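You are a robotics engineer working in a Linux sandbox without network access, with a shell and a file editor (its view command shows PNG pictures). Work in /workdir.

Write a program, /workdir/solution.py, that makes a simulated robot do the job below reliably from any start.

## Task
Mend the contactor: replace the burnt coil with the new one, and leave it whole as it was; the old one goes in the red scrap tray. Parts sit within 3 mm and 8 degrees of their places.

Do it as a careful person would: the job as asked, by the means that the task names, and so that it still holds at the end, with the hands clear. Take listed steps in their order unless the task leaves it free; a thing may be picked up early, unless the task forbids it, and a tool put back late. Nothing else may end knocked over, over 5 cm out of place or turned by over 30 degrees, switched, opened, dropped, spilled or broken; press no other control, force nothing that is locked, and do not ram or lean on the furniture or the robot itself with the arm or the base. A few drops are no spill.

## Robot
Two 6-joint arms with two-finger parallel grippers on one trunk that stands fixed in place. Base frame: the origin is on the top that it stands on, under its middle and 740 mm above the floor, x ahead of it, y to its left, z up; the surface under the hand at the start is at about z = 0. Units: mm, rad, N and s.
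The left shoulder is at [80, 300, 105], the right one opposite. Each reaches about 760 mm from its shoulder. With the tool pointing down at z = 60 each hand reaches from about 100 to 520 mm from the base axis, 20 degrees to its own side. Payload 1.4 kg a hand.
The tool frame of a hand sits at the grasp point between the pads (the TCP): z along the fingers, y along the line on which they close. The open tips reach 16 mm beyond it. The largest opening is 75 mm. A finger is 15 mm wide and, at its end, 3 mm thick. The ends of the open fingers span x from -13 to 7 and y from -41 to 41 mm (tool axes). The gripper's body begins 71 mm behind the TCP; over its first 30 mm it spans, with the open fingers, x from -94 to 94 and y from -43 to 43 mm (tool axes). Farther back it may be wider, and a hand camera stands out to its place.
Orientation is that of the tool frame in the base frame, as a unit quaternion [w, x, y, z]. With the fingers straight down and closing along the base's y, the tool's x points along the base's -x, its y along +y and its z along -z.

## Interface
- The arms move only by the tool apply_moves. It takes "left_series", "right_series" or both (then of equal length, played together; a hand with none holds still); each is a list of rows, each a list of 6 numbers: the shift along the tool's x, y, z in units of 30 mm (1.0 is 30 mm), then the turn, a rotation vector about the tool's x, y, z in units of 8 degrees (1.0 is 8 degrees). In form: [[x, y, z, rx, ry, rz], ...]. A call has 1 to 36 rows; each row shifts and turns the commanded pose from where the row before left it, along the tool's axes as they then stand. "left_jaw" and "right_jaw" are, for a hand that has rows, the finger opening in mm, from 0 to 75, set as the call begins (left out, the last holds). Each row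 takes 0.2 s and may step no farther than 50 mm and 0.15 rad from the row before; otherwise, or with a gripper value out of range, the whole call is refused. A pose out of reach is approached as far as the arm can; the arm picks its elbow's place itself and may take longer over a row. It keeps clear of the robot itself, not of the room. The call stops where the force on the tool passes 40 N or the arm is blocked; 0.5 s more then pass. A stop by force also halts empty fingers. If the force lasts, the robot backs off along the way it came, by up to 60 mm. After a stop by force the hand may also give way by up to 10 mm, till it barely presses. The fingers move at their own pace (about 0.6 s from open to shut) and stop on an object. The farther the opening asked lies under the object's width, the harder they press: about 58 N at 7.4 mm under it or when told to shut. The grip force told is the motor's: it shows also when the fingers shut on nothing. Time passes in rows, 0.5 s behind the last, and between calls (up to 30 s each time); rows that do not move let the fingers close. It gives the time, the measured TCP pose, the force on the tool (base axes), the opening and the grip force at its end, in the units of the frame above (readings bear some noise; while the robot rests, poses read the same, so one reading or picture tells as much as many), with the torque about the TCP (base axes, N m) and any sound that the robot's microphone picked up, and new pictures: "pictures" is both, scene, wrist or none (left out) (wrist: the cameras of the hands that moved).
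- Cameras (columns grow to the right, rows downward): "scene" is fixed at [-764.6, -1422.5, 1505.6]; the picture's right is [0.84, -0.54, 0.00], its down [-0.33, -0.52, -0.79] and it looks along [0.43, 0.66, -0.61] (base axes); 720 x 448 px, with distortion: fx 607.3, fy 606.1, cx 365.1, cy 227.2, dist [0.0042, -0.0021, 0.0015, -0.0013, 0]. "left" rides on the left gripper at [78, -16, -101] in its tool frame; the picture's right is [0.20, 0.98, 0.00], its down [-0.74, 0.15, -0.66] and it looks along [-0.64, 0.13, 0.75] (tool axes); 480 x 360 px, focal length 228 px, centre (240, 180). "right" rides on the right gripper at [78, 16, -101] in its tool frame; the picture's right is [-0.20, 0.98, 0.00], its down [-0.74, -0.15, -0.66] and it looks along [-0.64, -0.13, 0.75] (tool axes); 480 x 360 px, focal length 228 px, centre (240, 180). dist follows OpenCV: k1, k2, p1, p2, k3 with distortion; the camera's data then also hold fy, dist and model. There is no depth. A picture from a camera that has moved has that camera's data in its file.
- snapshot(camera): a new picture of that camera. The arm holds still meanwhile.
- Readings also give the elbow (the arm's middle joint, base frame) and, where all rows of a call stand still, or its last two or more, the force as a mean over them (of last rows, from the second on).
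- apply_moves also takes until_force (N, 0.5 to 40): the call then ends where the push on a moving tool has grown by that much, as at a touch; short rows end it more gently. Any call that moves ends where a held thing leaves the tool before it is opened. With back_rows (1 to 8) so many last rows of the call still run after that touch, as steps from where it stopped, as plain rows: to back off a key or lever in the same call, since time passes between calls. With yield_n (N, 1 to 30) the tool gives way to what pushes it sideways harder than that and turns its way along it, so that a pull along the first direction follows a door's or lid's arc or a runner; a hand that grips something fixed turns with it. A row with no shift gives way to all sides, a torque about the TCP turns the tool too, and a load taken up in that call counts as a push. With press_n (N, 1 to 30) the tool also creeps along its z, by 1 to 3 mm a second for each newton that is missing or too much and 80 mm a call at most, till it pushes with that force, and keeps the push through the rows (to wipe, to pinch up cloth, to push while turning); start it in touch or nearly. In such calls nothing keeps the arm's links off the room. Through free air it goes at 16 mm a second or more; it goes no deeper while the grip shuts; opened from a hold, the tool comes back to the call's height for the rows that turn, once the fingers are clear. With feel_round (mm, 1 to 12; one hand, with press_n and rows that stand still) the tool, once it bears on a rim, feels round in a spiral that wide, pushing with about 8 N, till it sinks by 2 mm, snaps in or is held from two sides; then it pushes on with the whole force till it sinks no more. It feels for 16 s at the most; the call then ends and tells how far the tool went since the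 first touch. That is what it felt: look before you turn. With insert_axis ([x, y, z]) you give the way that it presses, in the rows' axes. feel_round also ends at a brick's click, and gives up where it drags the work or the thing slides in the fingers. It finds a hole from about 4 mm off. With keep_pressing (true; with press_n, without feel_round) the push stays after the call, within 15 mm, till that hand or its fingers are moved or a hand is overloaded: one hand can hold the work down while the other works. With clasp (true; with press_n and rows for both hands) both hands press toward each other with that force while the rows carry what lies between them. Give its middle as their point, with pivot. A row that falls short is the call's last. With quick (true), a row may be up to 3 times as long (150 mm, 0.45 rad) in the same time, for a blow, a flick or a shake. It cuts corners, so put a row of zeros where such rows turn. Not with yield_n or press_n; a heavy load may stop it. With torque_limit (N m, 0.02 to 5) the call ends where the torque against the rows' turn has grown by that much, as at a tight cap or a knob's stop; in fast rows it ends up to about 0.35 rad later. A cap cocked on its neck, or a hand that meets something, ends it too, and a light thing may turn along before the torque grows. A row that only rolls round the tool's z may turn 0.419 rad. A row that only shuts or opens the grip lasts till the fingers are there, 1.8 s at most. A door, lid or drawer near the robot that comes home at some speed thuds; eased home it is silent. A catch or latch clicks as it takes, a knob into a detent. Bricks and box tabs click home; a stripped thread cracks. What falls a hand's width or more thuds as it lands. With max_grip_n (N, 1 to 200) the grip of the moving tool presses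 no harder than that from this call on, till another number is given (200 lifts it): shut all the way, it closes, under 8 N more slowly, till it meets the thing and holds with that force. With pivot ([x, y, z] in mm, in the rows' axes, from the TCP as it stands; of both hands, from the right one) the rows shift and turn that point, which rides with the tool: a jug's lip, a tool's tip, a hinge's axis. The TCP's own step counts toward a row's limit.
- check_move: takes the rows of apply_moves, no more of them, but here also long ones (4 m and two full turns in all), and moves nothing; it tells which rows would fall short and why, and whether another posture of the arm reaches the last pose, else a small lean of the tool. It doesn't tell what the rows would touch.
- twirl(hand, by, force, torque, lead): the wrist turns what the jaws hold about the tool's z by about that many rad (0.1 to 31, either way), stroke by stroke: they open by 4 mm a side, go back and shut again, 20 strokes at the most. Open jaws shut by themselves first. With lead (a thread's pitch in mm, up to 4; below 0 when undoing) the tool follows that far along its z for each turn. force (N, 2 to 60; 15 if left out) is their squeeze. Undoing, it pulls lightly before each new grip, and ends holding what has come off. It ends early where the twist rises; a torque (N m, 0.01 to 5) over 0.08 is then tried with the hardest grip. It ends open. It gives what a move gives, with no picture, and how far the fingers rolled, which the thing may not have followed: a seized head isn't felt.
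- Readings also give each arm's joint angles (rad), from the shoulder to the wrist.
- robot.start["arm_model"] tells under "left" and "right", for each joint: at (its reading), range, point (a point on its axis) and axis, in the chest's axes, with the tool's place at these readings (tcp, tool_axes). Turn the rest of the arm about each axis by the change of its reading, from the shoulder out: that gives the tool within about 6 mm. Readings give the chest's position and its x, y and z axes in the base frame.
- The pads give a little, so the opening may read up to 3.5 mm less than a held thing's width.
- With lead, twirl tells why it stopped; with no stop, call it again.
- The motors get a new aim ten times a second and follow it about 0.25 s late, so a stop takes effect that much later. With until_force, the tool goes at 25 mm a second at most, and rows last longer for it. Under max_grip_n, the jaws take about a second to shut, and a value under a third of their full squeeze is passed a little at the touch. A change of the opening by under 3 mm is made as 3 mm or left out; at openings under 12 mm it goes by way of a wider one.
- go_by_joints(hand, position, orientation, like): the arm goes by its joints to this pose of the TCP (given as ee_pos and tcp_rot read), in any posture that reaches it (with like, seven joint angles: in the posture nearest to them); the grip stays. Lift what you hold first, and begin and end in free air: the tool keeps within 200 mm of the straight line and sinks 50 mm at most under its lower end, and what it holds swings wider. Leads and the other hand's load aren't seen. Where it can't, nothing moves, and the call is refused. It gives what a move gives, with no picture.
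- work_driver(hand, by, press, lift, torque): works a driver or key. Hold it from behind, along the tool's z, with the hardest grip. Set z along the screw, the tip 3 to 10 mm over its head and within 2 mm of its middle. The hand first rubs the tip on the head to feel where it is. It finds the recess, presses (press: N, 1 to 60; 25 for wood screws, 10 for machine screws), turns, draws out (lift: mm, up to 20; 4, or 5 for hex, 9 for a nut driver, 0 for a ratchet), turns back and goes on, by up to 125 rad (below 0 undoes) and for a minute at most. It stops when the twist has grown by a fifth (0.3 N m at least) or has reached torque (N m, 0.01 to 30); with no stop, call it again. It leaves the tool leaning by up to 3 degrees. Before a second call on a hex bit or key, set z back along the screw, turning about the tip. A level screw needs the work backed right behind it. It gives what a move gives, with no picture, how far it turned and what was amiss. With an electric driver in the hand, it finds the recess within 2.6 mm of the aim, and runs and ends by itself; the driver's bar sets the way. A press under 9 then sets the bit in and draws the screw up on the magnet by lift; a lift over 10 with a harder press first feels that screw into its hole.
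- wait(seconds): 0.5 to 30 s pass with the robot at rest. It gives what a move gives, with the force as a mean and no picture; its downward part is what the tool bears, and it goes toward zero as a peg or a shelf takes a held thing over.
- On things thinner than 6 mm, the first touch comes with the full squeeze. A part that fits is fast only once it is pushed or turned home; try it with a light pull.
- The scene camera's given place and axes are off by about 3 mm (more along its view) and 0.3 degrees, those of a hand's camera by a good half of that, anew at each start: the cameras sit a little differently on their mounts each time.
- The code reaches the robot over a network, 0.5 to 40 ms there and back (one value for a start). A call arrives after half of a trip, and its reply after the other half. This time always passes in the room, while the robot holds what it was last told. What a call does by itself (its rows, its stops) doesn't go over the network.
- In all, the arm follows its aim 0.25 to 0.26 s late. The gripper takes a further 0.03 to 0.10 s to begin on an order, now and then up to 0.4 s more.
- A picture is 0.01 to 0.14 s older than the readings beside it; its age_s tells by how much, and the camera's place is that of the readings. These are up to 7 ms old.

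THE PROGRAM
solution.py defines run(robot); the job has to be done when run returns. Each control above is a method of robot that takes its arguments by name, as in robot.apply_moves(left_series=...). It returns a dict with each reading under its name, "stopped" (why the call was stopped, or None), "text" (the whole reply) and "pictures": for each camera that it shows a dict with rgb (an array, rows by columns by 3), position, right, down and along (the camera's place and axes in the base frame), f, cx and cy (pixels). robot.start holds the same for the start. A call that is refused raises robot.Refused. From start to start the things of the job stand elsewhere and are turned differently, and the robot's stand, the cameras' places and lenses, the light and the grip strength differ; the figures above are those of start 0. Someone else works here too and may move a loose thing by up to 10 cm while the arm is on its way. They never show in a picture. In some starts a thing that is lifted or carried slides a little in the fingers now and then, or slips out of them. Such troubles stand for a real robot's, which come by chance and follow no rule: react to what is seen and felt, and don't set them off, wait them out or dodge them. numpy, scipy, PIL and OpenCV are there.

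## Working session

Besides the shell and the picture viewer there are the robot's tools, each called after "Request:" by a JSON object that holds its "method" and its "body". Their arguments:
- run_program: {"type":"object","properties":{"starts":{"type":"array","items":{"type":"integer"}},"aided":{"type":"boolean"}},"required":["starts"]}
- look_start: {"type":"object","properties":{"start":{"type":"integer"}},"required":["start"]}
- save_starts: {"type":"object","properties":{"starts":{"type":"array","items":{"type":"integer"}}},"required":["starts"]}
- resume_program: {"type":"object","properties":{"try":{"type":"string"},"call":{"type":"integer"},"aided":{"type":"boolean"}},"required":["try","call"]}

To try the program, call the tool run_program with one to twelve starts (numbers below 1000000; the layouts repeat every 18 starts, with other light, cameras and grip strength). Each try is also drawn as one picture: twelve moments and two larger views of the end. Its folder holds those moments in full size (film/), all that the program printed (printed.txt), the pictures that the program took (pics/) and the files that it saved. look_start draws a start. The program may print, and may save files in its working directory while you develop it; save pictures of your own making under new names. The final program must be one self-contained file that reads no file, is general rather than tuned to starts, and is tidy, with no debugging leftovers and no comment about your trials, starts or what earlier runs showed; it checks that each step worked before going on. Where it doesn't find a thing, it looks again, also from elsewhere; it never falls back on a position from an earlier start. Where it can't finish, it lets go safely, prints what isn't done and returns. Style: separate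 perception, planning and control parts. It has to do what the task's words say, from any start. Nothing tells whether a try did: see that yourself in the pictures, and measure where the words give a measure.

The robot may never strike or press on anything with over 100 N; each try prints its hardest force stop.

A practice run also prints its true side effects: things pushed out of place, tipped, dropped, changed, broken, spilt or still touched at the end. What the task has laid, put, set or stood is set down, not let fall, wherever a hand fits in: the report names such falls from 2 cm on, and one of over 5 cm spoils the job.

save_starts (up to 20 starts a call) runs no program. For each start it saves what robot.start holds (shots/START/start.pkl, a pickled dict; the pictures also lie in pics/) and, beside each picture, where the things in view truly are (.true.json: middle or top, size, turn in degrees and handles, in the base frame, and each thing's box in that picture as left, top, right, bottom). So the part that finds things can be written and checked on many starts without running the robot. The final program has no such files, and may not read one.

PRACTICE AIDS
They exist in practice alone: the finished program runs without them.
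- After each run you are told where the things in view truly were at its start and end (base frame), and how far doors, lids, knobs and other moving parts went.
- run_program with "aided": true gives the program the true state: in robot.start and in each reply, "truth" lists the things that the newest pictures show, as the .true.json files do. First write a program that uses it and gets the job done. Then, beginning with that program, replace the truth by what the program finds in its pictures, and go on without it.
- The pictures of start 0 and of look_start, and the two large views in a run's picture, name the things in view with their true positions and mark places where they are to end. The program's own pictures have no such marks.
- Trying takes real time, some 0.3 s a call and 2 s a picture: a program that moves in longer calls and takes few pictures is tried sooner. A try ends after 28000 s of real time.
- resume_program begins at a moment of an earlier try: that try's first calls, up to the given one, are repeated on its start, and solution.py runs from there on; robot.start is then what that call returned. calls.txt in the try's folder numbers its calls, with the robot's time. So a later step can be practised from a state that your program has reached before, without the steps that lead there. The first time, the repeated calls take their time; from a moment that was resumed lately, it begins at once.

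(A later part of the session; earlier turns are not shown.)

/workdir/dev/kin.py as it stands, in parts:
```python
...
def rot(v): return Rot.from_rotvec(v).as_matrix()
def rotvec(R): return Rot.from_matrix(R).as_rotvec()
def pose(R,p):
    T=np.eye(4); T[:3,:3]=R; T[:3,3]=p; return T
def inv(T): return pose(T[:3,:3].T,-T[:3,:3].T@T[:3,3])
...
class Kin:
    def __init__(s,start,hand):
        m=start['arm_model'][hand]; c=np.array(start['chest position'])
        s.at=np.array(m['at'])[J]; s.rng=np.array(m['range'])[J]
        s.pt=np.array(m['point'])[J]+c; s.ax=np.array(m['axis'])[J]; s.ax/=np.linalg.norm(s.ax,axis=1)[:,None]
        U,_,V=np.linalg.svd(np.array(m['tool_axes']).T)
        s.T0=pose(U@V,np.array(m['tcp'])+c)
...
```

```bash
cd /workdir; cat > dev/vis.py <<'E'
import numpy as np, cv2
from scipy.spatial import ConvexHull, cKDTree
from kin import *

class Shape:
    def __init__(self):
        self.hulls=[]; self.lines=[]; self.tags=[]; self.tag=''
    def solid(self,pts):
        self.hulls.append(np.array(pts,float)); return self
    def path(self,pts,closed=True):
        pts=np.array(pts,float)
        for a,b in zip(pts,np.roll(pts,-1,0) if closed else pts[1:]): self.lines.append((a,b)); self.tags.append(self.tag)
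    def prism(self,outline,z0,z1,edges='tsb'):
        lo=[(x,y,z0) for x,y in outline]; hi=[(x,y,z1) for x,y in outline]
        self.solid(lo+hi)
        if 't' in edges: self.path(hi)
        if 'b' in edges: self.path(lo)
        if 's' in edges:
            for a,b in zip(lo,hi): self.path([a,b],False)
    def box(self,x0,x1,y0,y1,z0,z1,edges='tsb'): self.prism(rect(x0,x1,y0,y1),z0,z1,edges)
    def mark(self,outline,z): self.path([(x,y,z) for x,y in outline])
    def done(self):
        self.lines=np.array(self.lines).reshape(-1,2,3)
        pl=[np.unique(ConvexHull(h).equations.round(6),axis=0) for h in self.hulls]
        self.planes=np.array([np.resize(p,(12,4)) for p in pl]); assert max(len(p) for p in pl)<=12,[len(p) for p in pl]
        self.corners=np.vstack(self.hulls); return self
def rect(x0,x1,y0,y1): return [(x0,y0),(x1,y0),(x1,y1),(x0,y1)]
def disc(x,y,r,n=8,ph=0): return [(x+r*np.cos(ph+2*np.pi*i/n),y+r*np.sin(ph+2*np.pi*i/n)) for i in range(n)]
G=dict(px=84.7,py=74.7,pz=8,l0=82.3,l1=72.3,ly=56,bx=77,by=67,bz=11,br=5.5,f0=37,f1=23,fy=45.5,fz=12,ax=50,ay=29,az=26,
 lx=47,lyy=26,lz=29,ez=53,e0=21,e1=28,ey=10,ecx=6,ecy=9,spx=38,spr=5,spz=63.5,
 cz=89,rx=34,ry=18,rz=71,pg=5,pgz=109,sy=12,sw=3.5,sl=30,sz=90.5,
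 kz=98.5,kx=22,ky=22.5,w0=76,w1=90,wy0=24,wy1=12,wy2=6,hx=9,hy=8,scx=37,scy=18,scr=6,vx=50,vy=29,vz=26,vt=114,
 ox=19,oy=23,oz0=31,oz1=61,obx=8,oby=11,p0=14,p1=20,ppx=5,
 mx=28,my=10,m0=63.5,m1=78.5,tx=44,ty=7,tz=65.5,m2=55.5)
def shapes(g):
    globals().update(g); S={}
    s=Shape(); s.tag='plate'; s.box(-px,px,-py,py,0,pz,'tb'); s.tag='label'; s.mark(rect(-l0,-l1,-ly,ly),pz)
    for i in(-1,1):
        for j in(-1,1):
            s.tag='bolt'; s.prism(disc(i*bx,j*by,br,6),pz,bz,'t')
            s.tag='foot'; s.box(i*f1,i*f0,j*29,j*fy,pz,fz,''); s.path([(i*f1,j*31,fz),(i*f1,j*fy,fz),(i*f0,j*fy,fz),(i*f0,j*31,fz)],False)
        s.tag='leg'; s.box(i*e0,i*e1,-ey,ey,31,ez,'ts'); s.tag='spring'; s.prism(disc(i*spx,0,spr),31,spz,'t')
    s.tag='base'; s.box(-ax,ax,-ay,ay,pz,az); s.box(-lx,lx,-lyy,lyy,az,30,''); s.tag='core'; s.box(-ecx,ecx,-ecy,ecy,31,ez,'t')
    S['base']=s.done()
    s=Shape(); s.tag='body'; s.box(-vx,vx,-vy,vy,vz,kz); s.tag='block'; s.box(-kx,kx,-ky,ky,kz,vt); s.tag='hole'; s.mark(rect(-hx,hx,-hy,hy),vt)
    for i in(-1,1):
        for a,b in((-wy0,-wy1),(-wy2,wy2),(wy1,wy0)): s.tag='window'; s.path([(i*vx,a,w0),(i*vx,b,w0),(i*vx,b,w1),(i*vx,a,w1)])
        for y in(-scy,0,scy): s.tag='screw'; s.mark(disc(i*scx,y,scr,10),kz)
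    S['cover']=s.done()
    s=Shape(); s.tag='body'; s.box(-rx,rx,-ry,ry,rz,cz); s.tag='peg'; s.box(-pg,pg,-pg,pg,cz,pgz,'ts')
    for y in(-sy,0,sy): s.tag='strip'; s.box(-sl,sl,y-sw,y+sw,cz,sz,'t')
    S['carrier']=s.done()
    s=Shape(); s.tag='body'; s.box(-mx,mx,-my,my,m0,m1,'ts')
    for i in(-1,1):
        s.tag='tab'; s.box(i*mx,i*tx,-ty,ty,m0,tz,'t'); s.tag='leg'; s.box(i*e0,i*mx,-my,my,m2,m0,'sb')
        s.path([(-e0,i*my,m0),(-7,i*my,m0)],False); s.path([(e0,i*my,m0),(7,i*my,m0)],False)
    s.box(-7,7,-my,my,m2,m0,'sb')
    S['armature']=s.done()
    s=Shape(); s.tag='body'; s.box(-ox,ox,-oy,oy,oz0,oz1); s.tag='bore'; s.mark(rect(-obx,obx,-oby,oby),oz1)
    for j in(-1,1): s.tag='pad'; s.mark(rect(-ppx,ppx,j*p0,j*p1),oz1)
    S['coil']=s.done()
    return S
def gripper(w):
    s=Shape()
    for j in(-1,1):
        def sec(z,xf,yi,yo): return [(x,j*(w/2+y),z) for x in(xf,6.8) for y in(yi,yo)]
        a,b,c,d=sec(16,-2,0,3),sec(-13,-18,1,8),sec(-52,-32,3,25.5),sec(-72,-32,3,25.5)
        s.solid(a+b); s.solid(b+c); s.solid(c+d)
    s.box(-35,8,-70,70,-100,-62,'')
    return s.done()
class View:
    def __init__(self,p):
        self.f=p['f']; self.c=np.array([p['cx']-.5,p['cy']-.5]); self.rgb=p['rgb']; self.img=cv2.GaussianBlur(p['rgb'].astype(np.float32),(0,0),.6)
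        self.size=np.array(p['rgb'].shape[1::-1])
        U,_,V=np.linalg.svd(np.array([p['right'],p['down'],p['along']]).T); self.pose=pose(U@V,p['position'])
    def project(self,X): return X[...,:2]/np.maximum(X[...,2:],1)*self.f+self.c
    def at(self,uv):
        sh=uv.shape[:-1]; m=uv.reshape(sh[0],-1,2).astype(np.float32)
        return cv2.remap(self.img,m[...,0],m[...,1],cv2.INTER_CUBIC,borderMode=cv2.BORDER_REPLICATE).reshape(*sh,3)
def app(T,X): return X@T[:3,:3].T+T[:3,3]
def hidden(X,shape,T,grow):
    Ti=inv(T); o=Ti[:3,3]; D=X@Ti[:3,:3].T; P=shape.planes
    num=grow-(P[...,:3]@o+P[...,3]); den=(D@P[...,:3].reshape(-1,3).T).reshape(len(X),*P.shape[:2])
    t=num/np.where(np.abs(den)<1e-9,1e-9,den)
    tin=np.where(den<0,t,0).max(2); tout=np.where(den>=0,t,1).min(2)
    return (tin<np.minimum(tout,1)).any(1)
def samples(view,shape,T,others,step=2.5):
    L=shape.lines; E=app(T,L); uv=view.project(E); ln=np.linalg.norm(uv[:,1]-uv[:,0],axis=1)
    n=np.clip(np.round((ln-1.5)/step),0,150).astype(int); idx=np.repeat(np.arange(len(L)),n)
    t=(np.arange(len(idx))-np.repeat(np.cumsum(n)-n,n)+.8)/(n[idx]+.6)
    P=L[idx,0]+t[:,None]*(L[idx,1]-L[idx,0]); X=app(T,P); u=view.project(X)
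    ok=(X[:,2]>20)&(u>2).all(1)&(u<view.size-3).all(1); P,X,idx=P[ok],X[ok],idx[ok]
    ok=~hidden(X,shape,T,-.25)
    for s,To,g in others: ok[ok]=~hidden(X[ok],s,To,g)
    P,X,idx=P[ok],X[ok],idx[ok]
    d=E[idx,1]-E[idx,0]; tan=d[:,:2]*X[:,2:]-X[:,:2]*d[:,2:]; tan/=np.linalg.norm(tan,axis=1)[:,None]+1e-9
    nor=np.c_[-tan[:,1],tan[:,0]]; u=view.project(X); w=np.ones(len(P))
    if len(P):
        pr=cKDTree(u).query_pairs(2.8,output_type='ndarray'); i,j=pr.T
        cl=(idx[i]!=idx[j])&(np.abs((nor[i]*nor[j]).sum(1))>.9)&(np.abs(((u[i]-u[j])*nor[i]).sum(1))>.4)&(np.abs(((u[i]-u[j])*nor[i]).sum(1))<2.2)
        w[i[cl]]=w[j[cl]]=.25
    return P,nor,idx,w
def match(view,u,nor,r):
    s=np.arange(-r-1,r+1.01,.5); tan=np.c_[nor[:,1],-nor[:,0]]
    base=u[:,None]+s[None,:,None]*nor[:,None]
    prof=sum(view.at(base+k*tan[:,None]) for k in(-1.2,0,1.2))/3
    g=np.linalg.norm(prof[:,2:]-prof[:,:-2],axis=2); s=s[1:-1]
    peak=(g[:,1:-1]>=g[:,2:])&(g[:,1:-1]>g[:,:-2]); gm=g[:,1:-1]; sm=s[1:-1]
    sc=peak*gm/(gm+20)*np.exp(-.5*(sm/(.6*r))**2); k=sc.argmax(1); i=np.arange(len(u))
    a,b,c=g[i,k],g[i,k+1],g[i,k+2]; off=sm[k]+.25*(a-c)/np.minimum(a-2*b+c,-1e-6)
    w=np.where(peak[i,k],b**2/(b**2+10**2),0)
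    return np.where(w>0,off,0),w
def move(T,x,c):
    R=rot(x[:3]); return pose(R,c-R@c+x[3:])@T
def fit(view,shape,T,others=(),radii=(8,5,3,2,2,1.5),sig=(.1,20),ret=False):
    T0=T; c=app(T,shape.corners.mean(0)); W=np.diag(1/np.repeat(sig,3)**2); x=np.zeros(6)
    for r in radii:
        P,nor,idx,w0=samples(view,shape,T,others)
        if len(P)<8: return T,0,None
        u=view.project(app(T,P)); off,w=match(view,u,nor,r); tgt=u+off[:,None]*nor
        for _ in range(3):
            X=app(T,P); e=((tgt-view.project(X))*nor).sum(1)
            g=np.c_[nor,-(nor*X[:,:2]).sum(1)/X[:,2]]*view.f/X[:,2:]; Jm=np.c_[np.cross(X-c-x[3:],g),g]
            k=.3*r; ww=w*w0/(1+(e/k)**2)**1.5/(k*2)**2
            H=Jm.T@(Jm*ww[:,None]); dx=np.linalg.solve(H+W,Jm.T@(ww*e)-W@x)
            x=np.r_[rotvec(rot(dx[:3])@rot(x[:3])),x[3:]+dx[3:]]; T=move(T0,x,c)
    q=(w*w0*np.exp(-.5*(e/.7)**2)).sum()/w0.sum()
    return T,q,(P,nor,idx,w*w0,tgt,e)
def shift(view,shape,T,others=(),r=16):
    P,nor,idx,w0=samples(view,shape,T,others,4)
    if len(P)<8: return T
    u=view.project(app(T,P)); b=cv2.GaussianBlur(view.img,(0,0),1.); gx=cv2.Sobel(b,-1,1,0)/8; gy=cv2.Sobel(b,-1,0,1)/8
    d=np.stack(np.meshgrid(np.arange(-r,r+1,2),np.arange(-r,r+1,2)),-1).reshape(-1,2)
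    q=np.clip(np.round(u[None]+d[:,None]).astype(int),0,view.size-1)
    g=np.linalg.norm(gx[q[...,1],q[...,0]]*nor[:,0,None]+gy[q[...,1],q[...,0]]*nor[:,1,None],axis=2)
    best=d[(g**2/(g**2+8**2)).mean(1).argmax()]
    c=app(T,P).mean(0); c2=c+np.r_[best*c[2]/view.f,0]; a=np.cross(c,c2)/np.linalg.norm(c)/np.linalg.norm(c2)
    return pose(rot(a),[0,0,0])@T
def draw(view,items,k=3,g=.8):
    im=cv2.resize(view.rgb[:,:,::-1],None,fx=k,fy=k,interpolation=cv2.INTER_CUBIC); im=(255*(im/255.)**g).astype(np.uint8)
    for shape,T,others in items:
        P,nor,idx,w=samples(view,shape,T,others); u=view.project(app(T,P))
        if not len(P): continue
        off,ww=match(view,u,nor,1.5)
        for p,o,a,b in zip(u,off,ww,w): cv2.circle(im,tuple(((p+.5)*k*8-4).astype(int)),9,(255,255,0) if b<1 else (0,255,0) if abs(o)<.7 and a>.4 else (255,0,255),-1,cv2.LINE_AA,3)
    return im
E
cat > /tmp/t1.py <<'E'
import sys; sys.path.insert(0,'/workdir/dev')
from vis import *
import pickle,time
S=shapes(G); C=pose(np.eye(3),[300,50,0])
sets={'003_start3':{n:['cover'] for n in 'a1 a2 a2b a3'.split()},
'004_start3':{n:['carrier','armature','coil'] for n in 'c0 c1 c2 c3 c4 c5 c6'.split()},
'006_start3':{**{f'd{i}':['armature','coil'] for i in range(6)},**{f'f{i}':[] for i in range(6)},'car_pre':['carrier','armature','coil'],'arm_pre':['armature','coil'],'old_pre':['coil']},
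'005_start3':{f'e{i}':['coil'] for i in range(6)}}
out=[];ims=[]
for run,fs in sets.items():
  for n,parts in fs.items():
    d=pickle.load(open(f'runs/{run}/{n}.pkl','rb')); v=View(d['pic']); t=time.time()
    T=inv(v.pose)@C; grip=(gripper(d['w']),inv(v.pose)@d['T'],2.5)
    def oth(T,skip): return [grip]+[(S[p],T,.8) for p in ['base']+parts if p!=skip]
    T=shift(v,S['base'],T,oth(T,'base'))
    T,q,_=fit(v,S['base'],T,oth(T,'base'),(6,4)); T,q,_=fit(v,S['base'],T,oth(T,'base'),(3,2,1.5))
    Ttrue=C@inv(T)@inv(v.pose)@d['T']; E=inv(d['T'])@Ttrue
    items=[(S['base'],T,oth(T,'base'))]; s=''; PP={'base':T}
    for p in parts:
        Tp,qp,_=fit(v,S[p],T,oth(T,p),(3,2,1.5),(.03,3)); items.append((S[p],Tp,oth(T,p))); PP[p]=Tp; D=inv(T)@Tp; c=S[p].corners.mean(0)
        s+=f' {p} {qp:.2f} {(app(D,c)-c).round(1)}'
    print(n,f'q {q:.2f}','err',(Ttrue[:3,3]-d['T'][:3,3]).round(1),np.degrees(rotvec(Ttrue[:3,:3]@d['T'][:3,:3].T)).round(1),s,round(time.time()-t,2))
    out.append((f'runs/{run}/{n}.pkl',parts,PP))
    if n in('a1','a3','c3','c5','d2','f1'): ims.append(draw(v,items,3)[:780,300:1140])
pickle.dump(out,open('/tmp/fits.pkl','wb'))
cv2.imwrite('/tmp/v.png',np.vstack([np.hstack(ims[i:i+2]) for i in range(0,4,2)]))
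E
python3 /tmp/t1.py
```

```text
a1 q 0.83 err [ 0.   6.1 -1.8] [ 0.9  0.8 -0.7]  cover 0.93 [-1.1  1.   1. ] 0.06
a2 q 0.86 err [-0.4  4.2 -1.4] [ 1.1  0.9 -0.9]  cover 0.90 [-0.3  0.5  0.9] 0.05
a2b q 0.78 err [ 0.1  4.5 -0.4] [ 0.3  0.6 -0.9]  cover 0.88 [-1.   1.2  1.2] 0.05
a3 q 0.77 err [ 1.3  4.3 -0.5] [ 1.5  2.  -0.3]  cover 0.26 [0.3 0.3 0.4] 0.06
c0 q 0.76 err [-0.8  5.  -1.8] [ 1.4  0.5 -0.6]  carrier 0.88 [-1.8  0.2  1.7] armature 0.72 [-0.7  0.6 -0.1] coil 0.82 [ 0.5  0.6 -0.7] 0.07
c1 q 0.77 err [ 1.1  3.3 -0. ] [ 0.8  0.9 -0.8]  carrier 0.75 [-0.6  0.3  1.3] armature 0.84 [-0.3  0.6  0.7] coil 0.81 [-0.1 -0.  -0. ] 0.07
c2 q 0.66 err [ 0.3  6.7 -0.1] [ 0.7  1.3 -0.6]  carrier 0.86 [-1.7  1.1  2.4] armature 0.70 [0.7 0.2 0.1] coil 0.75 [0.6 1.  0.1] 0.08
c3 q 0.53 err [-0.9  6.5 -1.1] [1.  1.4 0.3]  carrier 0.87 [-2.5  1.4  1.5] armature 0.84 [0.8 0.5 0.3] coil 0.77 [-0.1  1.2  0.2] 0.08
c4 q 0.68 err [-0.9  3.4 -1.4] [ 1.4  0.4 -0.8]  carrier 0.80 [-1.5  0.2  1.3] armature 0.65 [ 0.2 -0.2 -0.5] coil 0.56 [-0.5 -0.1  0.4] 0.08
c5 q 0.63 err [-2.7  0.7 -1.1] [ 0.8  0.1 -0.4]  carrier 0.66 [-0.5 -2.1 -0.6] armature 0.49 [-0.7 -0.3  0.3] coil 0.55 [-0.5 -1.   0.7] 0.07
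c6 q 0.65 err [-0.8  0.3  1.9] [ 2.9  0.8 -1.2]  carrier 0.73 [ 0.5 -0.5  0. ] armature 0.62 [ 0.2 -0.  -0.4] coil 0.62 [-0.5  0.6  0.9] 0.07
d0 q 0.71 err [-0.5  4.1 -0.7] [ 1.8  0.7 -0.3]  armature 0.74 [-0.4  0.  -0.9] coil 0.70 [-0.8  0.5  1.4] 0.06
d1 q 0.76 err [ 0.3  3.1 -0.2] [ 0.8  0.5 -0.9]  armature 0.66 [ 0.2  0.3 -0.3] coil 0.59 [-1.5  0.1  2.6] 0.06
d2 q 0.50 err [-1.   5.9 -0.9] [1.4 1.1 0.5]  armature 0.78 [-2.9  0.4  1.3] coil 0.75 [-1.4  1.2  1.2] 0.07
d3 q 0.68 err [-0.7  3.7  0.4] [ 1.4  0.9 -0.8]  armature 0.66 [ 0.2 -0.8 -0.3] coil 0.62 [0.4 0.1 0.9] 0.07
d4 q 0.57 err [-1.7  1.2 -0.7] [ 0.9  0.3 -0.7]  armature 0.68 [-1.4  1.8  1.4] coil 0.59 [-0.4 -1.   0.7] 0.07
d5 q 0.60 err [-0.6  2.2  2.6] [ 4.4  1.2 -1.7]  armature 0.73 [-1.   2.   0.5] coil 0.56 [-0.6  1.4  0.5] 0.06
f0 q 0.71 err [-1.   2.4  0.5] [ 2.1  1.2 -0.5]  0.05
f1 q 0.74 err [0.8 2.9 0. ] [ 1.   0.8 -0.8]  0.05
f2 q 0.50 err [-1.1  6.  -1.1] [1.3 0.8 0.2]  0.06
f3 q 0.65 err [-0.9  3.5 -0.8] [ 1.1  0.7 -0.7]  0.06
f4 q 0.59 err [-1.6  1.4 -1. ] [ 1.   0.4 -0.7]  0.06
f5 q 0.62 err [-1.2  0.8  0.5] [ 2.   0.6 -0.9]  0.05
car_pre q 0.79 err [ 0.4  4.1 -1.1] [ 1.3  1.4 -0.9]  carrier 0.75 [-0.3  0.1  1.3] armature 0.80 [ 0.4  0.1 -0.4] coil 0.67 [-0.1  0.3  0.4] 0.08
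arm_pre q 0.77 err [ 0.3  4.1 -0.7] [ 1.3  1.4 -0.8]  armature 0.67 [ 1.6  0.1 -1.3] coil 0.59 [-0.7 -0.1  1.8] 0.06
old_pre q 0.68 err [-0.   4.3 -0.7] [ 1.4  1.1 -0.8]  coil 0.57 [-1.  -0.4  1.2] 0.06
e0 q 0.67 err [-0.9  5.8  0.3] [ 0.8  1.  -1. ]  coil 0.68 [-0.7  0.6  1.8] 0.05
e1 q 0.69 err [0.5 3.2 0.2] [ 0.8  0.6 -0.9]  coil 0.59 [-1.  -0.2  2.9] 0.06
e2 q 0.56 err [ 0.5  6.2 -1.1] [ 1.5  1.3 -0.5]  coil 0.73 [-0.   0.6  0.9] 0.07
e3 q 0.65 err [-0.8  3.9  0.2] [ 1.3  0.9 -0.9]  coil 0.64 [-0.3  0.6  1.6] 0.06
e4 q 0.56 err [-1.8  1.3 -1. ] [ 0.8  0.4 -0.7]  coil 0.71 [-0.2 -0.8  0.9] 0.06
e5 q 0.61 err [-1.2  2.4  1.9] [ 3.1  0.7 -1. ]  coil 0.66 [0.1 0.  0.1] 0.06
```

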